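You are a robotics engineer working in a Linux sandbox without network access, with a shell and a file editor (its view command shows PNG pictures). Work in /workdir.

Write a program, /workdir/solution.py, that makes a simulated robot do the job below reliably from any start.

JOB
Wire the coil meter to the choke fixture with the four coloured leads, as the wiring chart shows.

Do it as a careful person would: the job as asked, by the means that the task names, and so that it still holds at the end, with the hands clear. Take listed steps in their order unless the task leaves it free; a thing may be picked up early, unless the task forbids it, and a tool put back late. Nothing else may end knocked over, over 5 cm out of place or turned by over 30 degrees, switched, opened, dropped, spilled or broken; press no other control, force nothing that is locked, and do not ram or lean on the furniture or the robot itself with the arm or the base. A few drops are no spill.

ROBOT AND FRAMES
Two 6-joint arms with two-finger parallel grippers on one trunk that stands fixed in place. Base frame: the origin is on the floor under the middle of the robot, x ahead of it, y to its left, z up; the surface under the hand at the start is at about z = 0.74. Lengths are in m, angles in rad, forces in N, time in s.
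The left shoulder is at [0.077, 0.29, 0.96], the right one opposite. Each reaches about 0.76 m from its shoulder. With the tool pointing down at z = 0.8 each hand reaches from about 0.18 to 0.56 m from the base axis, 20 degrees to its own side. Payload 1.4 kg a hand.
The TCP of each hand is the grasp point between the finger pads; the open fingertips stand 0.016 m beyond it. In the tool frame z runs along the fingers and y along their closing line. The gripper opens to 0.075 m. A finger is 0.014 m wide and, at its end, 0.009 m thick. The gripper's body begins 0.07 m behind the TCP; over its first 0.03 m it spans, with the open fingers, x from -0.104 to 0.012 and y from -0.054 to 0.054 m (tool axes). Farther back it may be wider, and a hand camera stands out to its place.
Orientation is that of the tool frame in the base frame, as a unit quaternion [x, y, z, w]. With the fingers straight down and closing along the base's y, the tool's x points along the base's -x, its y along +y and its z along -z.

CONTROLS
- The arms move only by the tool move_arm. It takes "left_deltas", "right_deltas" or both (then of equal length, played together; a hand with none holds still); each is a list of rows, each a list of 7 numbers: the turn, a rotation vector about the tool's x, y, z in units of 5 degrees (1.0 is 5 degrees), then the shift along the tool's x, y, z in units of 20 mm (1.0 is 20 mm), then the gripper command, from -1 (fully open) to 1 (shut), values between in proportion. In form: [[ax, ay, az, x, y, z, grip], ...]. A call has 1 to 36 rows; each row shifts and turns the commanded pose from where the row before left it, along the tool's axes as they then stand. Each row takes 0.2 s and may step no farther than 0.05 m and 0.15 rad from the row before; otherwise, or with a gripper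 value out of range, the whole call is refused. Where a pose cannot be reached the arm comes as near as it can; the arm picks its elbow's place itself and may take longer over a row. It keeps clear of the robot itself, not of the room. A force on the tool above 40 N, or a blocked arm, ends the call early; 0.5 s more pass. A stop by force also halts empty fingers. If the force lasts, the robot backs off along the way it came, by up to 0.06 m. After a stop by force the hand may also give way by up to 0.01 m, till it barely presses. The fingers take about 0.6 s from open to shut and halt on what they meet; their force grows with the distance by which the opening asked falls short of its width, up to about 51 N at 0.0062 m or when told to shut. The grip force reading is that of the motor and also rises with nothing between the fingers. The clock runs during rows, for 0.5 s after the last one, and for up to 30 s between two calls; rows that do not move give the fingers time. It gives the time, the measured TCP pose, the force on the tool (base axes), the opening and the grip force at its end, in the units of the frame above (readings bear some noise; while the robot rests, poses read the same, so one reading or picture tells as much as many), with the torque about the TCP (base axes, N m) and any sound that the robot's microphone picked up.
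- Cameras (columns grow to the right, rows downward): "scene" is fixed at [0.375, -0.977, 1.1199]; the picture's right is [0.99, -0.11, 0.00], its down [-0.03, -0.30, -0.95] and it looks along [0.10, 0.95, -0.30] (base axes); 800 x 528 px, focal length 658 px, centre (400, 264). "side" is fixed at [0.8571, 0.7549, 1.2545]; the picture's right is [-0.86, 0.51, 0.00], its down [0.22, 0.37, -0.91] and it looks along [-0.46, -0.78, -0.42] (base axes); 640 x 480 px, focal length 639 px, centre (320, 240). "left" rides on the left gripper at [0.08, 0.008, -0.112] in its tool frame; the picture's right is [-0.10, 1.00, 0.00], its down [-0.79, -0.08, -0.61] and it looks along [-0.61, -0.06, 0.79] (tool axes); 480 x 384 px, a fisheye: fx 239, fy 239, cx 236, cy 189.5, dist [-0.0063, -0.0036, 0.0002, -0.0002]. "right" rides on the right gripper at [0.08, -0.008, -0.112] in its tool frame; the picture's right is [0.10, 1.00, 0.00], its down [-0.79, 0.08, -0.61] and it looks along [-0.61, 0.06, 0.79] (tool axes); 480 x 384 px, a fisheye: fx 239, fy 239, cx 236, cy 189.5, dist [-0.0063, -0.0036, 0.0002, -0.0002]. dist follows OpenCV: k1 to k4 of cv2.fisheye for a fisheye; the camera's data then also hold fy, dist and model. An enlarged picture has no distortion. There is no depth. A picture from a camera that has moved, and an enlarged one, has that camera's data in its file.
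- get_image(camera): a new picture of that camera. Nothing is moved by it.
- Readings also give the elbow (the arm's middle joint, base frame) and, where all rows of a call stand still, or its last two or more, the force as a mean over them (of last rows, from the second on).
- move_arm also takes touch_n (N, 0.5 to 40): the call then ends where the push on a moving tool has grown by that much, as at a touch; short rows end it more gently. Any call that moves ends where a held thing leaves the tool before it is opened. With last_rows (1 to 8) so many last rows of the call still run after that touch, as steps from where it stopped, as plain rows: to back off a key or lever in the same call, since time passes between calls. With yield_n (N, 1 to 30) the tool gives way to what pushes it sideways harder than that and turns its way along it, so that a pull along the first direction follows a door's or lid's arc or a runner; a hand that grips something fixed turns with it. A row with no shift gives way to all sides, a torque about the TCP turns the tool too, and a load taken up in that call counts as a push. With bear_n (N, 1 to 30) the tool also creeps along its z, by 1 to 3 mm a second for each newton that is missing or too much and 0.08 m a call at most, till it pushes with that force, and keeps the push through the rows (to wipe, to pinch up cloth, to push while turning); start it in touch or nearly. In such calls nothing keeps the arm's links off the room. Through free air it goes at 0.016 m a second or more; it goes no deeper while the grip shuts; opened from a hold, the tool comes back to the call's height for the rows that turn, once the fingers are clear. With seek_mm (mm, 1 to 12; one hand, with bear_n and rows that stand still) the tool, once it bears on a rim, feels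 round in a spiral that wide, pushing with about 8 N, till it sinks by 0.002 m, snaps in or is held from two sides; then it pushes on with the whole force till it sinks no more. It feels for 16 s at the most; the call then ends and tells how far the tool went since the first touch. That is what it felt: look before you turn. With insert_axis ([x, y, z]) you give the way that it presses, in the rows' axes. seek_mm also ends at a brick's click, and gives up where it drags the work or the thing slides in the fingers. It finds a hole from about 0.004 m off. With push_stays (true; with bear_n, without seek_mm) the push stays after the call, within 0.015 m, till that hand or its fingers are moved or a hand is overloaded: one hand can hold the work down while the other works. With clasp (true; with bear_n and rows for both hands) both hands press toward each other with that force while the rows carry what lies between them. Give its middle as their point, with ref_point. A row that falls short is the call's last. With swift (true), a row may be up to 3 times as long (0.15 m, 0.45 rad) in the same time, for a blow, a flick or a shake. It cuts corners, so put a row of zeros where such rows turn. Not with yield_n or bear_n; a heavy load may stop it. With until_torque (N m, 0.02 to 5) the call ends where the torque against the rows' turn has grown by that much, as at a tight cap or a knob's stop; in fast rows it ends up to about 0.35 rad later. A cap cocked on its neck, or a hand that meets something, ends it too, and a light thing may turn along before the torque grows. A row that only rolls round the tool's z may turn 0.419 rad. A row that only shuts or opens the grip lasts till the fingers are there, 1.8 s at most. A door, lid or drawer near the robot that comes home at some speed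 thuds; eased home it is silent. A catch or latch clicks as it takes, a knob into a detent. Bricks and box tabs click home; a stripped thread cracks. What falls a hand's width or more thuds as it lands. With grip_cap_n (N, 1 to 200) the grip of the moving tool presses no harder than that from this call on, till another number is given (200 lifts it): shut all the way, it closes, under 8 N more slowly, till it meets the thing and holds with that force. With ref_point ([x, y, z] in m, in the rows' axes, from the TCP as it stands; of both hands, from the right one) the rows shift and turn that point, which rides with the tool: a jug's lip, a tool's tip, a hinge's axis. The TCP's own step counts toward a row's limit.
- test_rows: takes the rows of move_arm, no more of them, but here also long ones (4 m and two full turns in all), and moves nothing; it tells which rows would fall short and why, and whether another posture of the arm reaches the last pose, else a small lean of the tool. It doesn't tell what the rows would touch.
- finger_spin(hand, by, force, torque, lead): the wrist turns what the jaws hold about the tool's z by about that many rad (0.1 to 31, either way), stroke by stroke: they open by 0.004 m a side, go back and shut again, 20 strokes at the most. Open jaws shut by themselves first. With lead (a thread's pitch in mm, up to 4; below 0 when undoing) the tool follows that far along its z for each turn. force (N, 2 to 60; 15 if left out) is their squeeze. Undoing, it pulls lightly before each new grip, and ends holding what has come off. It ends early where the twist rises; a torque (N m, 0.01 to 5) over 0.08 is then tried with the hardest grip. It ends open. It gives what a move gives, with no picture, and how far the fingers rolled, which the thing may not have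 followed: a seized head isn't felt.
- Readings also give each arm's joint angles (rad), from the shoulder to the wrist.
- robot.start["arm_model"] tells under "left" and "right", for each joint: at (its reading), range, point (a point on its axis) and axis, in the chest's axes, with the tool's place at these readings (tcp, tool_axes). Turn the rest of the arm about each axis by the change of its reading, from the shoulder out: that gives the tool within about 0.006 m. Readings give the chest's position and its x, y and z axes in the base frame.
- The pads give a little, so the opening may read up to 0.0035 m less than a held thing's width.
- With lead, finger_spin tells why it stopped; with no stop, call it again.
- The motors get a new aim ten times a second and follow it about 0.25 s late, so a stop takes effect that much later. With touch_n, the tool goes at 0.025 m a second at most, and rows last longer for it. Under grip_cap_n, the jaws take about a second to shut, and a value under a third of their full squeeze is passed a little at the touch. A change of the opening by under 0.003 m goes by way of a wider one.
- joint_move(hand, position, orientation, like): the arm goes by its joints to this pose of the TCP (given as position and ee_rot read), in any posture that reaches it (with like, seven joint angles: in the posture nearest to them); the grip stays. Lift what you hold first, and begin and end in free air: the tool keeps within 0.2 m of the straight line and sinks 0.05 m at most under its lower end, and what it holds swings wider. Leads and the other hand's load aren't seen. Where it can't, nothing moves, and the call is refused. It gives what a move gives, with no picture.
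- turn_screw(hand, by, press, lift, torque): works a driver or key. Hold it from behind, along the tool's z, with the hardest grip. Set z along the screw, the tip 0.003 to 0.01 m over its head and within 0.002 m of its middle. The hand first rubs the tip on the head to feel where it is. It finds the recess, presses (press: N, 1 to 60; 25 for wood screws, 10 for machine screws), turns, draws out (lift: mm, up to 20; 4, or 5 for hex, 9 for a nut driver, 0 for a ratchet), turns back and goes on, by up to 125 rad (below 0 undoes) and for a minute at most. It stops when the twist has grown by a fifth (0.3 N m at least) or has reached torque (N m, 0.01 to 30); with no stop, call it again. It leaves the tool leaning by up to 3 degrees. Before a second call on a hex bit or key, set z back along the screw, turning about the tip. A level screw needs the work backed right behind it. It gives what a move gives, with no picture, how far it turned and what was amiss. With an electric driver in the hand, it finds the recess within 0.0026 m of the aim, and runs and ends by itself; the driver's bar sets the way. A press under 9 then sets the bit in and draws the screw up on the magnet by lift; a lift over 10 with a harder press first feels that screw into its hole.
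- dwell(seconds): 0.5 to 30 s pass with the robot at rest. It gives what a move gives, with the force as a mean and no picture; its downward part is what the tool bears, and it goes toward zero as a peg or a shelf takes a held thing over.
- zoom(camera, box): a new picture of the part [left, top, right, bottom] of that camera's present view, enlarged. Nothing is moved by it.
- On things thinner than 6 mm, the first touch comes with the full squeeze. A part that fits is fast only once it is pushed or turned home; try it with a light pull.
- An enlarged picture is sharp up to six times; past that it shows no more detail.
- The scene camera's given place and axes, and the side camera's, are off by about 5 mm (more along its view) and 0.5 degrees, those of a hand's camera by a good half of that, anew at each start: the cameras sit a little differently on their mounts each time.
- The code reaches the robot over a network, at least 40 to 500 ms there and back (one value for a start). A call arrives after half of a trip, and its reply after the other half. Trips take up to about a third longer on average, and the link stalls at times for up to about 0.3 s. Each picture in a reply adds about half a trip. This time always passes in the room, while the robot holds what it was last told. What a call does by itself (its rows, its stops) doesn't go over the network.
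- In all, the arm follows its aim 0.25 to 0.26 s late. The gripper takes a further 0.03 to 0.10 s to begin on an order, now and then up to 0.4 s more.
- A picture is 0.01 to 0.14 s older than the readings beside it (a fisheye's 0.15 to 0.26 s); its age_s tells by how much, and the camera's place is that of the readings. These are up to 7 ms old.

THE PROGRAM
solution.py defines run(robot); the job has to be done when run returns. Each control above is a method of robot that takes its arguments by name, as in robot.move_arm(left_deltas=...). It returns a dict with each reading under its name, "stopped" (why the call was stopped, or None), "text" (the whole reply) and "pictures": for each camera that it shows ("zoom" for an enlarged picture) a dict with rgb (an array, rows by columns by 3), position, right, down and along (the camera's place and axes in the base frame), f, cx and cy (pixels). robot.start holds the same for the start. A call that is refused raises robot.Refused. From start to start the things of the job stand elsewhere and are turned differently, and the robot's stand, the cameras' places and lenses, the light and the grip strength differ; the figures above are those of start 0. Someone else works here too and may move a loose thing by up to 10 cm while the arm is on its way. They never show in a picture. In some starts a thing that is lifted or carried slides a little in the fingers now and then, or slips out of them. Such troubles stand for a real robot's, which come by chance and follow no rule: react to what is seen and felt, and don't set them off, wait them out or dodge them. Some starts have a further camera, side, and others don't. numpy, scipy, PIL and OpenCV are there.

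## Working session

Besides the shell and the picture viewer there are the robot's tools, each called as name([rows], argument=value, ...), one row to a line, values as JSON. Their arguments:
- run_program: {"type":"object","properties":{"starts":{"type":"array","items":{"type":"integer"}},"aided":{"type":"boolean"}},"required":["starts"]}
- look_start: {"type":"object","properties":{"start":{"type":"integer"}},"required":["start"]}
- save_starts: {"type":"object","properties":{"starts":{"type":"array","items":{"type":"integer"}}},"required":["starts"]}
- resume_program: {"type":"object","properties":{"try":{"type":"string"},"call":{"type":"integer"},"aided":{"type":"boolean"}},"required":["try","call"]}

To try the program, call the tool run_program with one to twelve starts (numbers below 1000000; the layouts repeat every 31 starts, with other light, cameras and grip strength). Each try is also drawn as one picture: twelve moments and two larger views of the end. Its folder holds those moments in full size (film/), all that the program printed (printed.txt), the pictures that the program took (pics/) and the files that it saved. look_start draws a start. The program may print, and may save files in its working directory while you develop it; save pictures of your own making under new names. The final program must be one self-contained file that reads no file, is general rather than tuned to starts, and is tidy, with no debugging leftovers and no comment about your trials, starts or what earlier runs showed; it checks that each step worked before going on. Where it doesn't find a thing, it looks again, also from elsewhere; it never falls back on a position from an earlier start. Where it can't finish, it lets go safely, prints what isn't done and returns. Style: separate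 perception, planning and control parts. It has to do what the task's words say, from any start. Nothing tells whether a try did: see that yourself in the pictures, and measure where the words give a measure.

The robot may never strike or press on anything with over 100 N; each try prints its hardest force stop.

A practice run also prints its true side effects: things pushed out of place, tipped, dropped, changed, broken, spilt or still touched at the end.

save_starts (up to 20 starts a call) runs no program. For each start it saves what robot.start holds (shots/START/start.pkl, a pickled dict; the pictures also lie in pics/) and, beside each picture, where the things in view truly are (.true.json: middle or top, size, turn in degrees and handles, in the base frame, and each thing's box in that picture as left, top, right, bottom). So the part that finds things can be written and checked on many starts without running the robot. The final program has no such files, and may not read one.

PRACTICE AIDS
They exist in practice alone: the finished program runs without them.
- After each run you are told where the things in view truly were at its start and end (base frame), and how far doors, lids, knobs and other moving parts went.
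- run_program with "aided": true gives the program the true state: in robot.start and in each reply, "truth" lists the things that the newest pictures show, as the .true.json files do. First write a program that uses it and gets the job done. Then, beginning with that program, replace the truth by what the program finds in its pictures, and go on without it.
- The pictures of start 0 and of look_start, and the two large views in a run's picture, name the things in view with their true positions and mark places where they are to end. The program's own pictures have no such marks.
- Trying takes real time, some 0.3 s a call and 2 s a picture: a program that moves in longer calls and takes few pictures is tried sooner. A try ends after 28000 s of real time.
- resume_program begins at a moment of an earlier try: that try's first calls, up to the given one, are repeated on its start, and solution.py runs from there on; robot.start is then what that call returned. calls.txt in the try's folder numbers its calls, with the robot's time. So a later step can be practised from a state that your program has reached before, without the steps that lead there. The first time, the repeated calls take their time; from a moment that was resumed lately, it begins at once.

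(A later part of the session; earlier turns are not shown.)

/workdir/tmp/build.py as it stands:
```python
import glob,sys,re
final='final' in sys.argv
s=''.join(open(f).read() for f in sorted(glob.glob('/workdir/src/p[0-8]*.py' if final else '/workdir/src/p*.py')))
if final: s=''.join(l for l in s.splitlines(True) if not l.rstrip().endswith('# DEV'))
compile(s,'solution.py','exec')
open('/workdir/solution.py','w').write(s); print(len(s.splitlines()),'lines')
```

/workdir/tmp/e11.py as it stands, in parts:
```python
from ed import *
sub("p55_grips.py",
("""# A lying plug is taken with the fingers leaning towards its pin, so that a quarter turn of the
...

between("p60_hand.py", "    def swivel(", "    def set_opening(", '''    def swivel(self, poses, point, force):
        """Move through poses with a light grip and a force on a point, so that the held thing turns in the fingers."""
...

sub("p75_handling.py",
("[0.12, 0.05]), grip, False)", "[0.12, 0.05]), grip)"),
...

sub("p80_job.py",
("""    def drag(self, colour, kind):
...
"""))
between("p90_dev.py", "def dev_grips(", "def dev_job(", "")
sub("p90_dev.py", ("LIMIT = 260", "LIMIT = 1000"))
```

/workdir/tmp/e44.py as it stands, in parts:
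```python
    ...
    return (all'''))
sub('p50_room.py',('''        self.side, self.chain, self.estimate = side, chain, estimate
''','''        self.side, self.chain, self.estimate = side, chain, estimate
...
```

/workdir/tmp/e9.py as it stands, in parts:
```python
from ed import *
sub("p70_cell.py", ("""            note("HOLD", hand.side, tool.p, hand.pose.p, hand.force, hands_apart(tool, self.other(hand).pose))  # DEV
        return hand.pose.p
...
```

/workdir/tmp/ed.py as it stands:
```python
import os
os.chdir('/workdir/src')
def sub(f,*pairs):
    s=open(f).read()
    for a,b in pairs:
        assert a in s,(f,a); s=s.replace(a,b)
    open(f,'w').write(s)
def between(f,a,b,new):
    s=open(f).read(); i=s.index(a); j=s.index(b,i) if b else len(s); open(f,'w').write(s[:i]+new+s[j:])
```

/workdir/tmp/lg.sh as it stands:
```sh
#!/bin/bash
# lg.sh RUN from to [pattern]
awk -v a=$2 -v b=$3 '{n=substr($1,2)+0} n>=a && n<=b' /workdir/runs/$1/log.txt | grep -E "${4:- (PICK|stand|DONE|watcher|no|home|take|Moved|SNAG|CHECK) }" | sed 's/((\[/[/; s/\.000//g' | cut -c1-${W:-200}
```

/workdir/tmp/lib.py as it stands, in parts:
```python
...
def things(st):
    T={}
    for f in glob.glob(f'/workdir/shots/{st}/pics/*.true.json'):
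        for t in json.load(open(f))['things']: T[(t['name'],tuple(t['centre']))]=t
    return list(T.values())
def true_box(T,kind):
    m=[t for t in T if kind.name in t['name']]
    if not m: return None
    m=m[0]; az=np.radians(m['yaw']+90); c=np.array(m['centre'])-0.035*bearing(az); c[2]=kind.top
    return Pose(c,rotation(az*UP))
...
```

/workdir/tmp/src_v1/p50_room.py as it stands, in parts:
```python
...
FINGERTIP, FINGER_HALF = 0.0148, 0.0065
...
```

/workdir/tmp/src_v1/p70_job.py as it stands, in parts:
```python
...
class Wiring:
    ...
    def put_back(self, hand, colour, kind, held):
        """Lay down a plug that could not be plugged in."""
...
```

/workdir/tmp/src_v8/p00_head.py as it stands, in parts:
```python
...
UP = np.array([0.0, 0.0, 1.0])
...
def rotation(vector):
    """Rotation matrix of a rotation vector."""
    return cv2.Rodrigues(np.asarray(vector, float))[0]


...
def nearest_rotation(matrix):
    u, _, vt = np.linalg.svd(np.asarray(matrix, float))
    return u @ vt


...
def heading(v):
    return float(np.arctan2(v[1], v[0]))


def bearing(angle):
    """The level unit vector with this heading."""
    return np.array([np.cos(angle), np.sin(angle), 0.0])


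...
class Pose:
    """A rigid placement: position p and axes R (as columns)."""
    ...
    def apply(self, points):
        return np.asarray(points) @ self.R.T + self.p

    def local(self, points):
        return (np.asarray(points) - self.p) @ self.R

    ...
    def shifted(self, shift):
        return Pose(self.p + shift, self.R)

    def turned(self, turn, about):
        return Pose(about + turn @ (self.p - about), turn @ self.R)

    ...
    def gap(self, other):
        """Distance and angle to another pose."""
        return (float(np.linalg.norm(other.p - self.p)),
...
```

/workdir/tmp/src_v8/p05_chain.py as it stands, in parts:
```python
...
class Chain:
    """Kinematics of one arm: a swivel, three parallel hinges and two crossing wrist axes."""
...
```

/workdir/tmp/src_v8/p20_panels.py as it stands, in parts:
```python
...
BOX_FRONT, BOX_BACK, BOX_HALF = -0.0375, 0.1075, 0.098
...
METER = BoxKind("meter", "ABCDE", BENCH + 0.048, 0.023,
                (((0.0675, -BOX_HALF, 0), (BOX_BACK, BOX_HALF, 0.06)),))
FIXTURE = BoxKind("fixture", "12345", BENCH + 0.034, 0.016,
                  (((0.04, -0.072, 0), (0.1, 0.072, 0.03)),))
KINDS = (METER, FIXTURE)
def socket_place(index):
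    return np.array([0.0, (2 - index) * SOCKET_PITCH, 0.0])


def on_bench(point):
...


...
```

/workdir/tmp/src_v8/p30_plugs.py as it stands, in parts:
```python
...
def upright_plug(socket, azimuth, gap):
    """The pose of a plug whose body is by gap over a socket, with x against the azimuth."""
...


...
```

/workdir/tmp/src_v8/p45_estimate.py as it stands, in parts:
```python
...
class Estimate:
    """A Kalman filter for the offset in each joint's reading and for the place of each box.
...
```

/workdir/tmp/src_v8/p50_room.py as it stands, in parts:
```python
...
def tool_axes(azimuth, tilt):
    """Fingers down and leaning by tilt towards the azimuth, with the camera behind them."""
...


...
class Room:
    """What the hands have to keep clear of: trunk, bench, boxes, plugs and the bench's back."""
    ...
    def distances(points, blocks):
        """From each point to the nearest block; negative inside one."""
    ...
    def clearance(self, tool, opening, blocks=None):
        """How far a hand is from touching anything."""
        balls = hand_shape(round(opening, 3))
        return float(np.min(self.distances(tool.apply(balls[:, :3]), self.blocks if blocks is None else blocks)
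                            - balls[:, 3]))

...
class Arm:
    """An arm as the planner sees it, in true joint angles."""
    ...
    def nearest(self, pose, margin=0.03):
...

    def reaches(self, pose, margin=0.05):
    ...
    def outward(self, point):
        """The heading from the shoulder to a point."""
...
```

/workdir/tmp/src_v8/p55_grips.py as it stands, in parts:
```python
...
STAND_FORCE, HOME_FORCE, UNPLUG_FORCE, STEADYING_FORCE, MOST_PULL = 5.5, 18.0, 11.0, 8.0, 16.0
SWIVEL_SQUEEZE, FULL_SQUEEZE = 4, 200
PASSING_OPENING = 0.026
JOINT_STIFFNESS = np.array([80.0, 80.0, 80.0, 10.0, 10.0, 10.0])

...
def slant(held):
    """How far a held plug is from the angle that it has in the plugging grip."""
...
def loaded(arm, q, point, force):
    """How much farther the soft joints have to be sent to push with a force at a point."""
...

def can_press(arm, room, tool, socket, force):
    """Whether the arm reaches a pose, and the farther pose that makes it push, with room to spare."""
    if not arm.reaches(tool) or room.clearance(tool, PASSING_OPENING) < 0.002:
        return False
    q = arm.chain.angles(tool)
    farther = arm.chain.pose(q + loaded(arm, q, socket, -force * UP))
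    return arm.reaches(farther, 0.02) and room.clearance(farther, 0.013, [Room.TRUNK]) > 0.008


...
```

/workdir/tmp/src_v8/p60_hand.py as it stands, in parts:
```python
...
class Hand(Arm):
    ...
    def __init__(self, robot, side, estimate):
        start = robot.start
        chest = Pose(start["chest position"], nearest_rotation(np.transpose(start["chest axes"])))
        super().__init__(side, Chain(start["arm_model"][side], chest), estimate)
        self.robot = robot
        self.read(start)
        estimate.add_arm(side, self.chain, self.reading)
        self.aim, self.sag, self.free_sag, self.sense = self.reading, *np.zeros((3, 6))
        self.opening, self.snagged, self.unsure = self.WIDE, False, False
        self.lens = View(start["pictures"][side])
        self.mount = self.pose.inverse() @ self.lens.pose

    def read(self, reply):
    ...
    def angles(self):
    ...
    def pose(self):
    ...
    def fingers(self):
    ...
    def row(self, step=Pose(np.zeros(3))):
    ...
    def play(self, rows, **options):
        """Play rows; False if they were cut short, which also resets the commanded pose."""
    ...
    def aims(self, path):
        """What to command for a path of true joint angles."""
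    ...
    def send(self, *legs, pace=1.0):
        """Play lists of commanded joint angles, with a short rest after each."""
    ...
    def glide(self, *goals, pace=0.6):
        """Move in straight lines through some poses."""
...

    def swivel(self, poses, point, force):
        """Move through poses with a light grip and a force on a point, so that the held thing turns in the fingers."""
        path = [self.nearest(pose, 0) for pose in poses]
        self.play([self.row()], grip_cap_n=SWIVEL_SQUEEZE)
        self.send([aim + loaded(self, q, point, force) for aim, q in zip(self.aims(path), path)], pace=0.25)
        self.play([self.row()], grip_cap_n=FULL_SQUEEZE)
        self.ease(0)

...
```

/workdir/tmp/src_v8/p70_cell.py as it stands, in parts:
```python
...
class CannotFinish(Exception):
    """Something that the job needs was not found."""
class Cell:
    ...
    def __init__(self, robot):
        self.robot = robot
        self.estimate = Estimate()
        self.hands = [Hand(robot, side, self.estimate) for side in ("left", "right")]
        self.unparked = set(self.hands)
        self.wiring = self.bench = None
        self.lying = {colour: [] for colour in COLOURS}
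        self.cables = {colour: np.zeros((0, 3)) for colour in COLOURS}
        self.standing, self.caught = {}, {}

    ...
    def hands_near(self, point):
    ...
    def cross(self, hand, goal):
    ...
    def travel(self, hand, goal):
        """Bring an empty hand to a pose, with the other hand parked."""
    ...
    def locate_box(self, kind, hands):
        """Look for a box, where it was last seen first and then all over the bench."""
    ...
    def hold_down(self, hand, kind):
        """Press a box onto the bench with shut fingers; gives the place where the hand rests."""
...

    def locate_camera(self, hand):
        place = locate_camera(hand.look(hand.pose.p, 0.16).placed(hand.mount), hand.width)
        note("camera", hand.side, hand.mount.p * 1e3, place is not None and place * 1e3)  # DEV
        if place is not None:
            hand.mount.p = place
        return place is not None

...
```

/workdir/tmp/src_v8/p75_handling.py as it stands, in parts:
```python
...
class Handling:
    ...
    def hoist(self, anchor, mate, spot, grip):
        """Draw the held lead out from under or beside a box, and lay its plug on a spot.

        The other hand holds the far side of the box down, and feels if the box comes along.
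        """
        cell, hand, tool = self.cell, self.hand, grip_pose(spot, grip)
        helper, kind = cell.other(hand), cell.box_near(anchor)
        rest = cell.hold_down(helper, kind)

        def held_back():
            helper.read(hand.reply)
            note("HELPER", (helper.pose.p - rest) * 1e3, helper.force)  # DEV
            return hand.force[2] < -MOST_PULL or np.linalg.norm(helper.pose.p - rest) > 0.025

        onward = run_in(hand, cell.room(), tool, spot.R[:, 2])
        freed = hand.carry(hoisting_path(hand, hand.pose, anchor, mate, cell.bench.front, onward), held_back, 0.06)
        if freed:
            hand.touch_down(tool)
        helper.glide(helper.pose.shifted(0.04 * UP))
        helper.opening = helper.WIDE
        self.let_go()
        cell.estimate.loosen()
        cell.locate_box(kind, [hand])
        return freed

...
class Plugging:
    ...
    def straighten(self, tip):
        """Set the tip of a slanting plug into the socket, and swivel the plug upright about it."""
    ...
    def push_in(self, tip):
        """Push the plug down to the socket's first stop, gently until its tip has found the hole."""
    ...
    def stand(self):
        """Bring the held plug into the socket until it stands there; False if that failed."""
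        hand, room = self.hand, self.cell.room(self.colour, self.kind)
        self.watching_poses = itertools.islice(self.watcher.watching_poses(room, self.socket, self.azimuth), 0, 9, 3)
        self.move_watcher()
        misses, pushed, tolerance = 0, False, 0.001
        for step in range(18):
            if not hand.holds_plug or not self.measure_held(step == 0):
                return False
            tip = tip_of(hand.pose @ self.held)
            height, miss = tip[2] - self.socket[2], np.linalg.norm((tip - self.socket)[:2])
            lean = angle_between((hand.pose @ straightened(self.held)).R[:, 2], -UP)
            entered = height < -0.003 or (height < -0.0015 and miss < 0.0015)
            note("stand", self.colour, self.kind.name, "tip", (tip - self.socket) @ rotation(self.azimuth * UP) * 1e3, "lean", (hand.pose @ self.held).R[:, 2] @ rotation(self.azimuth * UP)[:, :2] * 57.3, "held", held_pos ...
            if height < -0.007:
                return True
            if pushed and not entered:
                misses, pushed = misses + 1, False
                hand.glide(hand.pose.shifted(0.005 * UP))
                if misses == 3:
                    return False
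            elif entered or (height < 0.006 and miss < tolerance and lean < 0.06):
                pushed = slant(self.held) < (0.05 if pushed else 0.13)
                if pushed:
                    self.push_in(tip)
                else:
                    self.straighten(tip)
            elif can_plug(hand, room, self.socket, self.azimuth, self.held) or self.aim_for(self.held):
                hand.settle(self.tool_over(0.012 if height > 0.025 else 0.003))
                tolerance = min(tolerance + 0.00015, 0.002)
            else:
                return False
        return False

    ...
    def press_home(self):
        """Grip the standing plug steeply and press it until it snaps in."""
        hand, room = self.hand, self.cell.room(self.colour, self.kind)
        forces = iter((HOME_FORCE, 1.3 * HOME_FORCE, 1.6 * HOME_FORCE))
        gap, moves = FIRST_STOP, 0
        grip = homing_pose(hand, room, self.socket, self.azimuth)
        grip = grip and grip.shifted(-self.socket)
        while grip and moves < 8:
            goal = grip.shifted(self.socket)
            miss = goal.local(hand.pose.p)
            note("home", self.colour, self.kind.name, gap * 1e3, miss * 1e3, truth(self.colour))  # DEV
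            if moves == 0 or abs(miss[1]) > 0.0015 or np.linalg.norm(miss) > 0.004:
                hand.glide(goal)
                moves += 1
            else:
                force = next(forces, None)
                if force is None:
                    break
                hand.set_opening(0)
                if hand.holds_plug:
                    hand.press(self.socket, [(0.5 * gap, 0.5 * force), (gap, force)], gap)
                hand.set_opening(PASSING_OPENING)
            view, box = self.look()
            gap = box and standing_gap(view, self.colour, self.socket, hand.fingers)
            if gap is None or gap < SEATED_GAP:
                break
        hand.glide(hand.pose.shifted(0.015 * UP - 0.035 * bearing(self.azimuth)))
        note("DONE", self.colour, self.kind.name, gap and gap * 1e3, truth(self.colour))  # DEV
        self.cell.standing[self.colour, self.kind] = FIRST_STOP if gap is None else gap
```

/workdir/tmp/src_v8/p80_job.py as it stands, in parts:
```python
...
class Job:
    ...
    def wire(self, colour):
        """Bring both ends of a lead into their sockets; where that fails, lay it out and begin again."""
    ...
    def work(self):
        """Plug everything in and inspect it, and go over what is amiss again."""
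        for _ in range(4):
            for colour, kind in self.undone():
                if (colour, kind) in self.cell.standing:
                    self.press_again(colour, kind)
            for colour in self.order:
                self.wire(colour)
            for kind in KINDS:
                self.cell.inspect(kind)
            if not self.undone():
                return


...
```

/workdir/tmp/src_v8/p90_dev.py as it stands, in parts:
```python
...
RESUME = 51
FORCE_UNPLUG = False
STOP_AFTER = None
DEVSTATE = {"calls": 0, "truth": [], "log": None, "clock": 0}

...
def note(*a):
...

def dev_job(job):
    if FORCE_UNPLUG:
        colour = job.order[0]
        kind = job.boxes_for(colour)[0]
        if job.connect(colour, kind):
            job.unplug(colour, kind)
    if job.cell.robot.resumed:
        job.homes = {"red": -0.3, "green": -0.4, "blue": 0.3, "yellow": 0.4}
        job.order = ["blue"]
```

```bash
cd /workdir/tmp; cat > e12.py <<'EOF'
from ed import *
sub('p55_grips.py',
('''def can_press(arm, room, tool, socket, force):
    """Whether the arm reaches a pose, and the farther pose that makes it push, with room to spare."""
    if not arm.reaches(tool) or room.clearance(tool, PASSING_OPENING) < 0.002:
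        return False
    q = arm.chain.angles(tool)
    farther = arm.chain.pose(q + loaded(arm, q, socket, -force * UP))
''','''def can_press(arm, room, tool, point, force, direction=-UP, opening=PASSING_OPENING):
    """Whether the arm reaches a pose, and the farther pose that makes it push, with room to spare."""
    if not arm.reaches(tool) or room.clearance(tool, opening) < 0.002:
        return False
    q = arm.chain.angles(tool)
    farther = arm.chain.pose(q + loaded(arm, q, point, force * direction))
'''))
s=open('p55_grips.py').read()
s+='''

def box_middle(box):
    return box.apply([(BOX_FRONT + BOX_BACK) / 2, 0, 0])


def misplacement(box, home):
    """How far a box is from where it stood, as a share of what is allowed."""
    return np.hypot(np.linalg.norm(box_middle(box) - box_middle(home)) / 0.05, box.gap(home)[1] / np.radians(30))


def box_pushes(box, home):
    """Pushes on a box's sides that bring it nearer home, the best first: point, direction and length."""
    middle, spread, pushes = box_middle(box), 0.075, []
    for side, share, length in itertools.product(np.arange(4) * np.pi / 2, np.linspace(-0.8, 0.8, 5), (0.015, 0.03)):
        out = bearing(side)
        lever = box.R @ ((out + share * np.cross(UP, out)) * [(BOX_BACK - BOX_FRONT) / 2, BOX_HALF, 0])
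        direction = -box.R @ out
        moment = np.cross(lever, direction) / spread
        shift = length / (1 + moment @ moment)
        moved = box.turned(rotation(shift * moment / spread), middle).shifted(shift * direction)
        pushes.append((misplacement(moved, home), on_bench(middle + lever), direction, length))
    return [push[1:] for push in sorted(pushes, key=lambda push: push[0]) if push[0] < misplacement(box, home) - 0.08]


def pushing_pose(arm, room, point, direction):
    """A pose with the shut fingertips just before a point low on a box's side; or None."""
    for swing, tilt, lean in itertools.product((0, 0.6, -0.6, 1.2, -1.2), (0.15, 0.5), (0.25, 0.5)):
        axes = rotation(lean * np.cross(direction, UP)) @ tool_axes(arm.outward(point) + swing, tilt)
        tool = Pose(point + 0.018 * UP - 0.015 * direction - FINGERTIP * axes[:, 2], axes)
        if (all(can_press(arm, room, tool.shifted(up * UP), point, BOX_FRICTION, direction, 0) for up in (0, 0.05))
                and room.clearance(tool.shifted(0.015 * direction), 0, room.standing) > 0.005):
            return tool
    return None
'''
open('p55_grips.py','w').write(s)
sub('p55_grips.py',('SWIVEL_SQUEEZE, FULL_SQUEEZE = 4, 200\n','SWIVEL_SQUEEZE, FULL_SQUEEZE = 4, 200\nBOX_FRICTION = 14.0\n'))
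sub('p60_hand.py',
('''    def swivel(self, poses, point, force):
        """Move through poses with a light grip and a force on a point, so that the held thing turns in the fingers."""
        path = [self.nearest(pose, 0) for pose in poses]
        self.play([self.row()], grip_cap_n=SWIVEL_SQUEEZE)
        self.send([aim + loaded(self, q, point, force) for aim, q in zip(self.aims(path), path)], pace=0.25)
''','''    def bear(self, poses, point, force):
        """Move through poses with a force on a point."""
        path = [self.nearest(pose, 0) for pose in poses]
        return self.send([aim + loaded(self, q, point, force) for aim, q in zip(self.aims(path), path)], pace=0.25)

    def shove(self, point, direction, length):
        """Push on a point, harder and harder, until the hand has gone this far; then come back."""
        start = self.pose
        for force in BOX_FRICTION * np.arange(0.3, 1.5, 0.15):
            if (not self.bear([start.shifted(length * direction)], point, force * direction)
                    or (self.pose.p - start.p) @ direction > length - 0.004):
                break
        self.glide(start)

    def swivel(self, poses, point, force):
        """Bear on a held thing with a light grip, so that it turns in the fingers."""
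        self.play([self.row()], grip_cap_n=SWIVEL_SQUEEZE)
        self.bear(poses, point, force)
'''))
sub('p70_cell.py',
('self.standing, self.caught = {}, {}','self.standing, self.caught, self.disturbed = {}, {}, {}'),
('''    def locate_camera(self, hand):''','''    def put_back(self, kind, home):
        """Push a box back towards where it stood, if freeing a lead has moved it much."""
        for count in range(5):
            box, room = self.estimate.box(kind), self.room()
            note("PUT", kind.name, misplacement(box, home), box_middle(box) - box_middle(home), np.degrees(box.gap(home)[1]))  # DEV
            if misplacement(box, home) < (0.65 if count else 0.85):
                return
            for (point, direction, length), hand in itertools.product(box_pushes(box, home), self.hands_near(box.p)):
                tool = pushing_pose(hand, room, point, direction)
                if tool:
                    note("PUSH", hand.side, box.local(point), direction, length)  # DEV
                    hand.opening = 0
                    if self.travel(hand, tool.shifted(0.05 * UP)) and hand.glide(tool):
                        hand.shove(point, direction, length + 0.008)
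                    hand.opening = PASSING_OPENING
                    self.locate_box(kind, [hand])
                    break

    def locate_camera(self, hand):'''))
sub('p75_handling.py',
('''        rest = cell.hold_down(helper, kind)
''','''        rest = cell.hold_down(helper, kind)
        cell.disturbed.setdefault(kind, cell.estimate.box(kind))
'''),
('''        misses, pushed, tolerance = 0, False, 0.001
''','''        misses, pushed, tolerance, most_slant = 0, False, 0.001, 0.13
'''),
('''                pushed = slant(self.held) < (0.05 if pushed else 0.13)
                if pushed:
                    self.push_in(tip)
                else:
                    self.straighten(tip)
''','''                pushed = slant(self.held) < (0.05 if pushed else most_slant)
                if pushed:
                    self.push_in(tip)
                else:
                    self.straighten(tip)
                    most_slant += 0.03
'''),
('''            miss = goal.local(hand.pose.p)
''','''            miss, slack = goal.local(hand.pose.p), 0.0006 * max(moves - 2, 0)
'''),
('if moves == 0 or abs(miss[1]) > 0.0015 or np.linalg.norm(miss) > 0.004:','if moves == 0 or abs(miss[1]) > 0.0015 + slack or np.linalg.norm(miss) > 0.004 + slack:'),
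('while grip and moves < 8:','while grip and moves < 10:'))
sub('p80_job.py',
('''                self.wire(colour)
''','''                self.wire(colour)
            for kind, home in self.cell.disturbed.items():
                self.cell.put_back(kind, home)
'''))
sub('p90_dev.py',('''def dev_job(job):
''','''def dev_job(job):
    if TEST_PUT:
        cell = job.cell
        for kind, turn, shift in ((FIXTURE, 0.3, [0.01, -0.045, 0]), (METER, -0.4, [0.03, 0.03, 0]), (FIXTURE, -0.2, [-0.05, 0.0, 0])):
            box = cell.estimate.box(kind)
            cell.put_back(kind, box.turned(rotation(turn * UP), box_middle(box)).shifted(shift))
        raise CannotFinish("test over")
'''),('FORCE_UNPLUG = False\n','FORCE_UNPLUG = False\nTEST_PUT = True\n'))
sub('p50_room.py',('''        return float(np.min(self.distances(tool.apply(balls[:, :3]), self.blocks if blocks is None else blocks)
                            - balls[:, 3]))''','''        blocks = self.blocks if blocks is None else blocks
        return float(np.min(self.distances(tool.apply(balls[:, :3]), blocks) - balls[:, 3]))'''))
EOF
python e12.py; cat > t44.py <<'EOF'
from lib import *
rng=np.random.default_rng(0)
W={'red':(0,1),'yellow':(1,0),'blue':(3,3),'green':(4,4)}
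for st in (1,3,4,5,9,14,15,18,20,24,29):
    d=start(st); T=things(st); chest=Pose(d['chest position'],nearest_rotation(np.array(d['chest axes']).T)); E=Estimate()
    arms=[Arm(s,Chain(d['arm_model'][s],chest),E) for s in ('left','right')]
    home={k:true_box(T,k) for k in KINDS}; s=f'{st:2d}'; t0=time.time()
    for k,turn,shift in ((FIXTURE,.37,[.05,-.045,0]),(FIXTURE,-.6,[-.04,-.035,0]),(METER,.6,[-.04,.035,0]),(FIXTURE,0,[-.07,-.03,0])):
        boxes=dict(home); boxes[k]=home[k].turned(rotation(turn*UP),box_middle(home[k])).shifted(shift); s+=f' | {misplacement(boxes[k],home[k]):.2f}'
        for n in range(5):
            b=boxes[k]
            if misplacement(b,home[k])<.65: break
            room=Room(boxes,[upright_plug(boxes[kk].apply(socket_place(W[c][KINDS.index(kk)])),0,0) for c in W for kk in KINDS])
            for (p,dr,l),a in itertools.product(box_pushes(b,home[k]),arms):
                t=pushing_pose(a,room,p,dr)
                if t: break
            else: s+=' none'; break
            m=np.cross(p-on_bench(box_middle(b)),dr)/.075; sh=l/(1+m@m); boxes[k]=b.turned(rotation(sh*m/.075),box_middle(b)).shifted(sh*dr)
            s+=f' {a.side[0]}{np.degrees(heading(b.R.T@dr)):.0f}:{misplacement(boxes[k],home[k]):.2f}'
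    print(s,f'{time.time()-t0:.1f}s')
EOF
python t44.py
```

```text
 1 | 1.52 r90:1.05 r90:0.82 none | 1.56 r90:1.04 r90:0.56 | 1.56 l-90:1.05 l-90:0.60 | 1.52 l-0:1.04 r90:0.74 l-0:0.19 0.6s
 3 | 1.52 r90:0.99 r90:0.64 | 1.56 r90:1.06 r90:0.64 | 1.56 l-90:1.05 l-90:0.60 | 1.52 l-0:0.97 l-0:0.54 0.4s
 4 | 1.52 r90:1.19 none | 1.56 r90:1.04 r90:0.52 | 1.56 l-90:1.05 l-90:0.60 | 1.52 r90:1.15 l-0:0.68 r90:0.42 0.8s
 5 | 1.52 r90:1.11 r90:0.94 none | 1.56 r90:1.04 r90:0.52 | 1.56 l-90:1.05 l-90:0.60 | 1.52 l-0:1.11 r90:0.69 l-0:0.32 0.8s
 9 | 1.52 r90:1.13 r90:0.99 none | 1.56 r90:1.04 r90:0.52 | 1.56 l-90:1.05 l-90:0.60 | 1.52 l-0:1.13 r90:0.68 l-0:0.38 0.9s
14 | 1.52 r90:1.08 r90:0.79 none | 1.56 r90:1.05 r90:0.59 | 1.56 l-90:1.05 l-90:0.60 | 1.52 l-0:1.01 l-0:0.65 r90:0.19 0.5s
15 | 1.52 r90:1.08 r90:0.88 none | 1.56 r90:1.04 r90:0.54 | 1.56 l-90:1.05 l-90:0.60 | 1.52 l-0:1.07 r90:0.71 l-0:0.25 0.5s
18 | 1.52 r90:1.10 r90:0.93 none | 1.56 r90:1.04 r90:0.53 | 1.56 l-90:1.05 l-90:0.60 | 1.52 l-0:1.10 r90:0.70 l-0:0.30 0.6s
20 | 1.52 r90:1.04 r90:0.79 r-180:0.58 | 1.56 r90:1.04 r90:0.57 | 1.56 l-90:1.05 l-90:0.60 | 1.52 l-0:1.03 l-0:0.71 r90:0.18 0.7s
24 | 1.52 r90:1.08 r90:0.88 none | 1.56 r90:1.04 r90:0.54 | 1.56 l-90:1.05 l-90:0.60 | 1.52 l-0:1.07 r90:0.71 l-0:0.25 0.9s
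29 | 1.52 r90:1.00 r90:0.69 none | 1.56 r90:1.05 r90:0.62 | 1.56 l-90:1.05 l-90:0.60 | 1.52 l-0:0.99 l-0:0.59 0.7s
```

```bash
cd /workdir/tmp; cat > e13.py <<'EOF'
from ed import *
between('p90_dev.py','        for kind, turn, shift in ((FIXTURE','        raise CannotFinish("test over")','''        for kind, turn, shift in ((FIXTURE, 0.55, [0.05, -0.02, 0]), (METER, -0.55, [0.04, 0.03, 0])):
            box = cell.estimate.box(kind)
            cell.put_back(kind, box.turned(rotation(turn * UP), box_middle(box)).shifted(shift))
            cell.put_back(kind, box.turned(rotation(-0.3 * turn * UP), box_middle(box)))
''')
EOF
python e13.py; python build.py
```

```text
2720 lines
```

run_program(starts=[72], aided=true)

```text
start 72: the program ran to its end; ended at 217 s after 116 calls; force stops 5, the hardest at 40 N; side effects: none; picture: runs/032_start72/film.png
truly, at the start (base frame, m): red lead middle [0.365, -0.378, 0.743]; red plug middle [0.248, -0.278, 0.746], turned -123.0 degrees; red plug middle [0.224, -0.315, 0.746], turned -123.0 degrees; yellow lead middle [0.454, 0.424, 0.743]; yellow plug middle [0.3, 0.439, 0.746], turned -87.0 degrees; yellow plug middle [0.303, 0.395, 0.746], turned -87.0 degrees; blue lead middle [0.403, 0.216, 0.743]; blue plug middle [0.254, 0.234, 0.746], turned -98.0 degrees; blue plug middle [0.248, 0.19, 0.746], turned -98.0 degrees; green lead middle [0.458, -0.527, 0.743]; green plug middle [0.337, -0.432, 0.746], turned -120.0 degrees; green plug middle [0.315, -0.47, 0.746], turned -120.0 degrees; coil meter middle [0.437, 0.065, 0.794], turned -90.0 degrees; choke fixture middle [0.488, -0.158, 0.771], turned -95.0 degrees
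truly, at the end (base frame, m): red lead middle [0.365, -0.378, 0.743]; red plug middle [0.248, -0.278, 0.746], turned -123.0 degrees; red plug middle [0.224, -0.315, 0.746], turned -123.0 degrees; yellow lead middle [0.454, 0.424, 0.743]; yellow plug middle [0.3, 0.439, 0.746], turned -87.0 degrees; yellow plug middle [0.303, 0.395, 0.746], turned -87.0 degrees; blue lead middle [0.403, 0.216, 0.743]; blue plug middle [0.254, 0.234, 0.746], turned -98.0 degrees; blue plug middle [0.248, 0.19, 0.746], turned -98.0 degrees; green lead middle [0.458, -0.527, 0.743]; green plug middle [0.337, -0.432, 0.746], turned -120.0 degrees; green plug middle [0.315, -0.47, 0.746], turned -120.0 degrees
Stopped early: test over
Not done: the yellow lead is not home in socket B of the meter.
Not done: the yellow lead is not home in socket 1 of the fixture.
Not done: the green lead is not home in socket 5 of the fixture.
Not done: the green lead is not home in socket E of the meter.
Not done: the blue lead is not home in socket D of the meter.
Not done: the blue lead is not home in socket 4 of the fixture.
Not done: the red lead is not home in socket 2 of the fixture.
Not done: the red lead is not home in socket A of the meter.
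cpu 21
```

```bash
cd /workdir/tmp; W=260 ./lg.sh 032_start72 25 120 " (PUT|PUSH|play|observe) " | sed 's/stops so far: ., the hardest at 40 N//' | cut -c1-190
```

```text
#26 41s play right 6 [0.337 -0.354 0.959] strain 0.768 F (1.100 -0.300 0.100) w 0.075 
#27 41s PUT fixture 1.504 [-0.050 0.020 0] 31.5
#27 41s PUSH right [-0.038 -0.039 -0.034] [0.995 -0.100 0] 0.030
#28 45s play right 10 [0.407 -0.193 0.824] strain 3.0 F (0.300 -1.100 1.200) w 0 
#29 47s play right 6 [0.408 -0.194 0.770] strain 1.906 F (-0.300 0.200 0.100) w 0 
#30 50s play right 11 [0.418 -0.196 0.772] strain 64.3 F (-14.3 0.700 9.0) w 0 
#31 52s play right 6 [0.419 -0.196 0.772] strain 82.6 F (-13.5 0.800 7.7) w 0 
#32 53s play right 6 [0.420 -0.196 0.773] strain 100.8 F (-16.1 1.600 8.0) w 0 
#33 55s play right 6 [0.421 -0.196 0.773] strain 118.6 F (-17.5 1.700 7.7) w 0 
#34 58s play right 6 [0.435 -0.212 0.770] strain 127.0 F (-0.600 0.300 0.400) w 0 (stops so far: 1 stopped in row 6 (right hand): the arm was blocked (hand on something outside); the command
#35 59s play right 4 [0.421 -0.193 0.770] strain 13.5 F (1.200 -0.500 -0.500) w 0 (stops so far: 1)
#36 61s play right 7 [0.400 -0.170 0.912] strain 1.728 F (0 -0.600 -1) w 0.026 (stops so far: 1)
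#37 61s observe right fixture False 118 [-15.1 2.2 13.3 -162.9 19.6 -127.1] 197.7 [-0.7 1.3 -2.6 -1.1 -1.2 -0.9] [0.477 -0.156 -0.068]
#37 61s observe right fixture True 118 [-3.4 -1.1 11.2 -146.0 43.7 -106.0] 88.3 [-0.4 0.5 -1.4 -2.1 0.9 0.6] [0.492 -0.168 -0.079]
#39 61s observe right fixture False 352 [-9.6 4.3 0.2 -18.8 -37.9 -95.9] 593.6 [-1.6 2.0 -3.5 -0.5 -2.7 -1.0] [0.483 -0.154 0.002]
#39 61s observe right fixture True 352 [0.4 0.2 0.7 2.5 -4.7 1.1] 0.643 [-1.1 -0.3 0.4 -3.5 -0.3 -0.1] [0.493 -0.169 0.076]
#39 61s PUT fixture 0.961 [-0.027 0.018 0] 21.4
#39 61s PUSH right [-0.037 -0.078 -0.034] [0.997 0.076 0] 0.030
#40 66s play right 7 [0.442 -0.250 0.825] strain 3.5 F (0 -0.300 -0.200) w 0 (stops so far: 1)
#41 68s play right 6 [0.439 -0.252 0.769] strain 3.4 F (-1.500 0.800 -0.100) w 0 (stops so far: 1)
#42 70s play right 11 [0.452 -0.252 0.772] strain 64.4 F (-10.7 -0.900 7.1) w 0 (stops so far: 1)
#43 72s play right 6 [0.453 -0.252 0.772] strain 83.4 F (-12.9 -0.100 8.3) w 0 (stops so far: 1)
#44 74s play right 6 [0.454 -0.252 0.773] strain 102.7 F (-15.1 -1.400 8.1) w 0 (stops so far: 1)
#45 76s play right 6 [0.461 -0.255 0.770] strain 116.7 F (-0.200 -0.300 -0.400) w 0 (stops so far: 2 stopped in row 6 (right hand): the arm was blocked (hand on something outside); the comma
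#46 78s play right 4 [0.451 -0.252 0.770] strain 12.2 F (1.500 0.900 -0.900) w 0 (stops so far: 2)
#47 80s play right 8 [0.424 -0.179 0.912] strain 0.868 F (-0.700 0.100 -0.700) w 0.026 (stops so far: 2)
#48 80s observe right fixture False 352 [-5.8 1.7 0.8 5.5 -8.5 -48.8] 222.3 [-1.1 -0.6 0.6 -3.1 -0.2 0.4] [0.497 -0.173 0.132]
#48 80s observe right fixture True 352 [0.2 0.1 0.5 4.1 -2.5 2.2] 0.404 [-1.1 -0.3 0.4 -3.5 -0.4 -0.1] [0.507 -0.172 0.193]
#48 80s PUT fixture 0.670 [-0.013 0.018 0] 14.7
#48 80s PUSH right [-0.037 -0.078 -0.034] [0.981 0.192 0] 0.030
#49 83s play right 7 [0.463 -0.259 0.825] strain 3.7 F (0.800 -0.600 -0.300) w 0 (stops so far: 2)
#50 85s play right 6 [0.465 -0.261 0.770] strain 1.658 F (-0.100 0.100 1.500) w 0 (stops so far: 2)
#51 88s play right 11 [0.475 -0.257 0.772] strain 67.2 F (-11.2 -1.800 6.6) w 0 (stops so far: 2)
#52 90s play right 6 [0.476 -0.257 0.773] strain 86.1 F (-12.2 -2.6 6.9) w 0 (stops so far: 2)
#53 92s play right 6 [0.479 -0.257 0.773] strain 103.1 F (-15.0 -3.2 6.2) w 0 (stops so far: 2)
#54 94s play right 6 [0.487 -0.264 0.770] strain 117.9 F (-1.100 0.100 0) w 0 (stops so far: 3 stopped in row 6 (right hand): the arm was blocked (hand on something outside); the commanded p
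#55 96s play right 4 [0.476 -0.257 0.772] strain 11.4 F (0.600 -0.400 -1) w 0 (stops so far: 3)
#56 98s play right 8 [0.437 -0.182 0.914] strain 1.435 F (0.900 0.300 -0.800) w 0.026 (stops so far: 3)
#57 98s observe right fixture False 352 [-8.0 1.8 0.5 6.0 -6.8 -69.4] 450.8 [-0.9 -0.5 0.5 -3.1 0.0 0.5] [0.515 -0.176 0.280]
#57 98s observe right fixture True 352 [0.1 0.1 0.3 2.1 -1.7 1.0] 0.103 [-1.1 -0.3 0.4 -3.6 -0.4 -0.2] [0.526 -0.176 0.361]
#57 98s PUT fixture 0.442 [0.004 0.020 0] 5.1
#57 98s PUT fixture 1.611 [0.054 -0 0] 35.9
#57 98s PUSH right [-0.023 -0.098 -0.034] [-0.353 0.936 0] 0.030
#58 101s play right 8 [0.538 -0.294 0.822] strain 0.855 F (-2.7 -0.600 0.800) w 0 (stops so far: 3)
#59 103s play right 6 [0.539 -0.294 0.772] strain 1.151 F (0.300 0.100 -0.500) w 0 (stops so far: 3)
#60 106s play right 10 [0.534 -0.286 0.770] strain 58.5 F (2.2 -11.6 1.900) w 0 (stops so far: 3)
#61 108s play right 5 [0.532 -0.284 0.770] strain 69.5 F (1.800 -12.2 1.100) w 0 (stops so far: 3)
#62 109s play right 5 [0.526 -0.277 0.770] strain 74.7 F (2.2 -13.6 0.600) w 0 (stops so far: 3)
#63 111s play right 5 [0.519 -0.267 0.769] strain 77.1 F (5.1 -11.5 2.1) w 0 (stops so far: 3)
#64 112s play right 5 [0.513 -0.259 0.769] strain 80.8 F (2.3 -13.5 1.500) w 0 (stops so far: 3)
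#65 115s play right 8 [0.537 -0.293 0.771] strain 2.4 F (-1.600 0.300 0.100) w 0 (stops so far: 3)
#66 117s play right 9 [0.460 -0.184 0.912] strain 2.7 F (0.900 0.300 0.400) w 0.026 (stops so far: 3)
#67 117s observe right fixture False 352 [4.8 -10.2 -0.3 2.0 1.6 69.4] 538.1 [-1.8 0.8 -1.1 -3.4 -1.5 -2.1] [0.529 -0.161 0.292]
#67 117s observe right fixture True 352 [0.1 0.1 0.2 3.6 -0.4 1.9] 0.218 [-1.2 -0.3 0.4 -3.6 -0.5 -0.2] [0.518 -0.151 0.198]
#67 117s PUT fixture 1.362 [0.048 0.019 0] 26.5
#67 117s PUSH right [-0.023 -0.098 -0.034] [-0.197 0.980 0] 0.030
#68 121s play right 7 [0.511 -0.270 0.823] strain 2.2 F (0.700 0.500 1.100) w 0 (stops so far: 3)
#69 123s play right 6 [0.511 -0.271 0.770] strain 1.135 F (0 -0.900 0.400) w 0 (stops so far: 3)
#70 126s play right 10 [0.509 -0.260 0.770] strain 53.2 F (-0.500 -12.0 2.6) w 0 (stops so far: 3)
#71 127s play right 5 [0.508 -0.259 0.770] strain 64.8 F (1.400 -12.8 2.4) w 0 (stops so far: 3)
#72 129s play right 5 [0.506 -0.254 0.769] strain 72.0 F (-1.200 -13.7 2.6) w 0 (stops so far: 3)
#73 130s play right 5 [0.502 -0.248 0.769] strain 78.0 F (0.200 -14.3 3.2) w 0 (stops so far: 3)
#74 132s play right 5 [0.500 -0.245 0.768] strain 86.6 F (1.700 -16.4 3.1) w 0 (stops so far: 3)
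#75 134s play right 5 [0.500 -0.244 0.769] strain 98.6 F (1.100 -17.7 2.1) w 0 (stops so far: 3)
#76 135s play right 5 [0.500 -0.243 0.769] strain 110.4 F (1.900 -20.2 2.4) w 0 (stops so far: 3)
#77 137s play right 5 [0.500 -0.242 0.769] strain 122.6 F (2.5 -23.1 2.8) w 0 (stops so far: 3)
#78 140s play right 10 [0.511 -0.270 0.770] strain 0.593 F (0.100 -1.400 1.100) w 0 (stops so far: 3)
#79 142s play right 9 [0.451 -0.163 0.911] strain 2.3 F (0.100 -0.600 -1.200) w 0.026 (stops so far: 3)
#80 142s observe right fixture False 352 [0.6 -5.8 -0.0 5.0 -2.1 36.2] 131.3 [-1.2 -1.0 1.2 -3.4 -0.1 0.4] [0.514 -0.147 0.145]
#80 142s observe right fixture True 352 [0.0 0.0 -0.0 1.8 0.2 1.1] 0.046 [-1.2 -0.3 0.4 -3.6 -0.5 -0.2] [0.517 -0.138 0.123]
#80 142s PUT fixture 1.344 [0.047 0.030 0] 22.2
#80 142s PUT fixture 1.344 [0.047 0.030 0] 22.2
#80 142s PUT fixture 1.344 [0.047 0.030 0] 22.2
#80 142s PUT meter 1.450 [-0.040 -0.030 0] 31.5
#80 142s PUSH left [-0.038 0.039 -0.048] [1 -0.010 0] 0.030
#81 147s play right 14 [0.226 -0.504 0.988] strain 4.9 F (1.300 0 0.500) w 0.026 (stops so far: 3)
#82 152s play left 19 [0.362 0.102 0.821] strain 2.4 F (-0.100 0.900 0.800) w 0 (stops so far: 3)
#83 154s play left 6 [0.362 0.104 0.773] strain 3.4 F (-3.7 0.700 5.8) w 0 (stops so far: 3)
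#84 156s play left 10 [0.364 0.105 0.776] strain 66.9 F (-26.8 2.4 24.4) w 0 (stops so far: 3)
#85 158s play left 6 [0.365 0.104 0.776] strain 82.2 F (-28.9 2.2 24.0) w 0 (stops so far: 3)
#86 159s play left 5 [0.352 0.106 0.773] strain 111.8 F (0 0.300 -0.600) w 0 ( stopped in row 2 (left hand): the force on the tool passed its limit at 40 N (the readings are from after the s
#87 161s play left 6 [0.362 0.102 0.773] strain 2.6 F (-2.9 -0.700 2.4) w 0 ()
#88 163s play left 8 [0.362 0.084 0.928] strain 5.8 F (-0.800 0.500 -1) w 0.026 ()
#89 163s observe left meter False 352 [-0.4 -0.1 0.5 -2.4 -7.8 -2.5] 1.361 [0.5 0.6 -0.9 -3.9 1.0 -1.0] [0.424 0.062 -0.011]
#89 163s PUT meter 1.447 [-0.039 -0.031 0] 31.5
#89 163s PUSH left [-0.037 0.039 -0.048] [1 -0.011 0] 0.030
#90 166s play left 7 [0.366 0.102 0.823] strain 4.1 F (0 -0.300 1.600) w 0 ()
#91 168s play left 6 [0.361 0.103 0.773] strain 3.6 F (-3.4 1.500 5.5) w 0 ()
#92 170s play left 10 [0.356 0.105 0.774] strain 73.8 F (0.600 -1.200 0.600) w 0 ( stopped in row 9 (left hand): the force on the tool passed its limit at 40 N (the readings are from after t
#93 172s play left 5 [0.363 0.101 0.774] strain 3.0 F (-3.1 -0.300 3.6) w 0 ()
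#94 174s play left 8 [0.360 0.085 0.925] strain 4.5 F (0.800 -0.500 -0.900) w 0.026 ()
#95 174s observe left meter False 352 [0.1 0.1 0.1 -1.8 -6.6 -2.9] 0.612 [0.5 0.6 -0.9 -4.0 1.1 -1.0] [0.424 0.062 -0.011]
#95 174s PUT meter 1.448 [-0.039 -0.031 0] 31.5
#95 174s PUSH left [-0.037 0.039 -0.048] [1 -0.011 0] 0.030
#96 178s play left 7 [0.364 0.101 0.824] strain 4.3 F (0.500 -0.500 0.500) w 0 ()
#97 180s play left 6 [0.362 0.104 0.773] strain 3.4 F (-4.0 1.800 6.9) w 0 ()
#98 182s play left 10 [0.358 0.103 0.775] strain 73.1 F (-0.200 -0.300 1.700) w 0 ( stopped in row 10 (left hand): the force on the tool passed its limit at 40 N (the readings are from after
#99 184s play left 5 [0.364 0.100 0.775] strain 4.7 F (-1.700 -0.500 1.500) w 0 ()
#100 186s play left 8 [0.362 0.086 0.921] strain 8.4 F (0.200 -0.700 -0.300) w 0.026 ()
#101 186s observe left meter False 352 [0.0 -0.2 -0.1 -2.6 -6.0 -2.0] 0.358 [0.5 0.6 -0.9 -4.1 1.1 -1.0] [0.424 0.061 -0.011]
#101 186s PUT meter 1.447 [-0.039 -0.031 0] 31.5
#101 186s PUSH left [-0.038 0.039 -0.048] [1 -0.011 0] 0.030
#102 189s play left 7 [0.363 0.101 0.824] strain 4.7 F (0.100 0.200 1.200) w 0 ()
#103 191s play left 6 [0.361 0.103 0.773] strain 3.4 F (-3.0 -0.100 5.2) w 0 ()
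#104 194s play left 10 [0.357 0.101 0.774] strain 72.9 F (-0.300 0.100 0.400) w 0 ( stopped in row 10 (left hand): the force on the tool passed its limit at 40 N (the readings are from after
#105 195s play left 5 [0.362 0.101 0.773] strain 2.1 F (-1.100 -0.700 1.700) w 0 ()
#106 198s play left 8 [0.362 0.083 0.923] strain 6.3 F (0 0.100 -1.300) w 0.026 ()
#107 198s observe left meter False 352 [-0.1 0.0 -0.1 -2.1 -4.1 -2.0] 0.233 [0.6 0.6 -0.8 -4.1 1.1 -1.0] [0.424 0.061 -0.011]
#107 198s PUT meter 1.447 [-0.038 -0.032 0] 31.5
#107 198s PUSH left [-0.037 0.039 -0.048] [1 -0.011 0] 0.030
#108 200s play left 7 [0.363 0.103 0.824] strain 4.4 F (-0.100 -0.700 0.500) w 0 ()
#109 202s play left 6 [0.363 0.103 0.774] strain 4.3 F (-2.2 0.200 5.2) w 0 ()
#110 205s play left 10 [0.365 0.104 0.776] strain 66.1 F (-27.9 2.8 25.3) w 0 ()
#111 207s play left 6 [0.366 0.104 0.776] strain 81.5 F (-28.6 3.0 24.1) w 0 ()
#112 208s play left 5 [0.354 0.107 0.775] strain 110.5 F (-0.700 -0.600 0.400) w 0 ( stopped in row 2 (left hand): the force on the tool passed its limit at 40 N (the readings are from after
#113 210s play left 6 [0.367 0.101 0.777] strain 5.6 F (-3.0 -0.900 1.300) w 0 ()
#114 212s play left 8 [0.368 0.081 0.922] strain 11.4 F (-0.600 1.400 -1.200) w 0.026 ()
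#115 212s observe left meter False 352 [-0.2 -0.2 0.2 -1.3 -4.5 0.8] 0.426 [0.6 0.6 -0.8 -4.2 1.1 -1.0] [0.424 0.061 -0.012]
#115 212s PUT meter 0.322 [0.002 -0.002 0] 9.5
#116 217s play left 15 [0.216 0.502 0.984] strain 13.1 F (-0.500 -0.900 -0.500) w 0.026 ()
```

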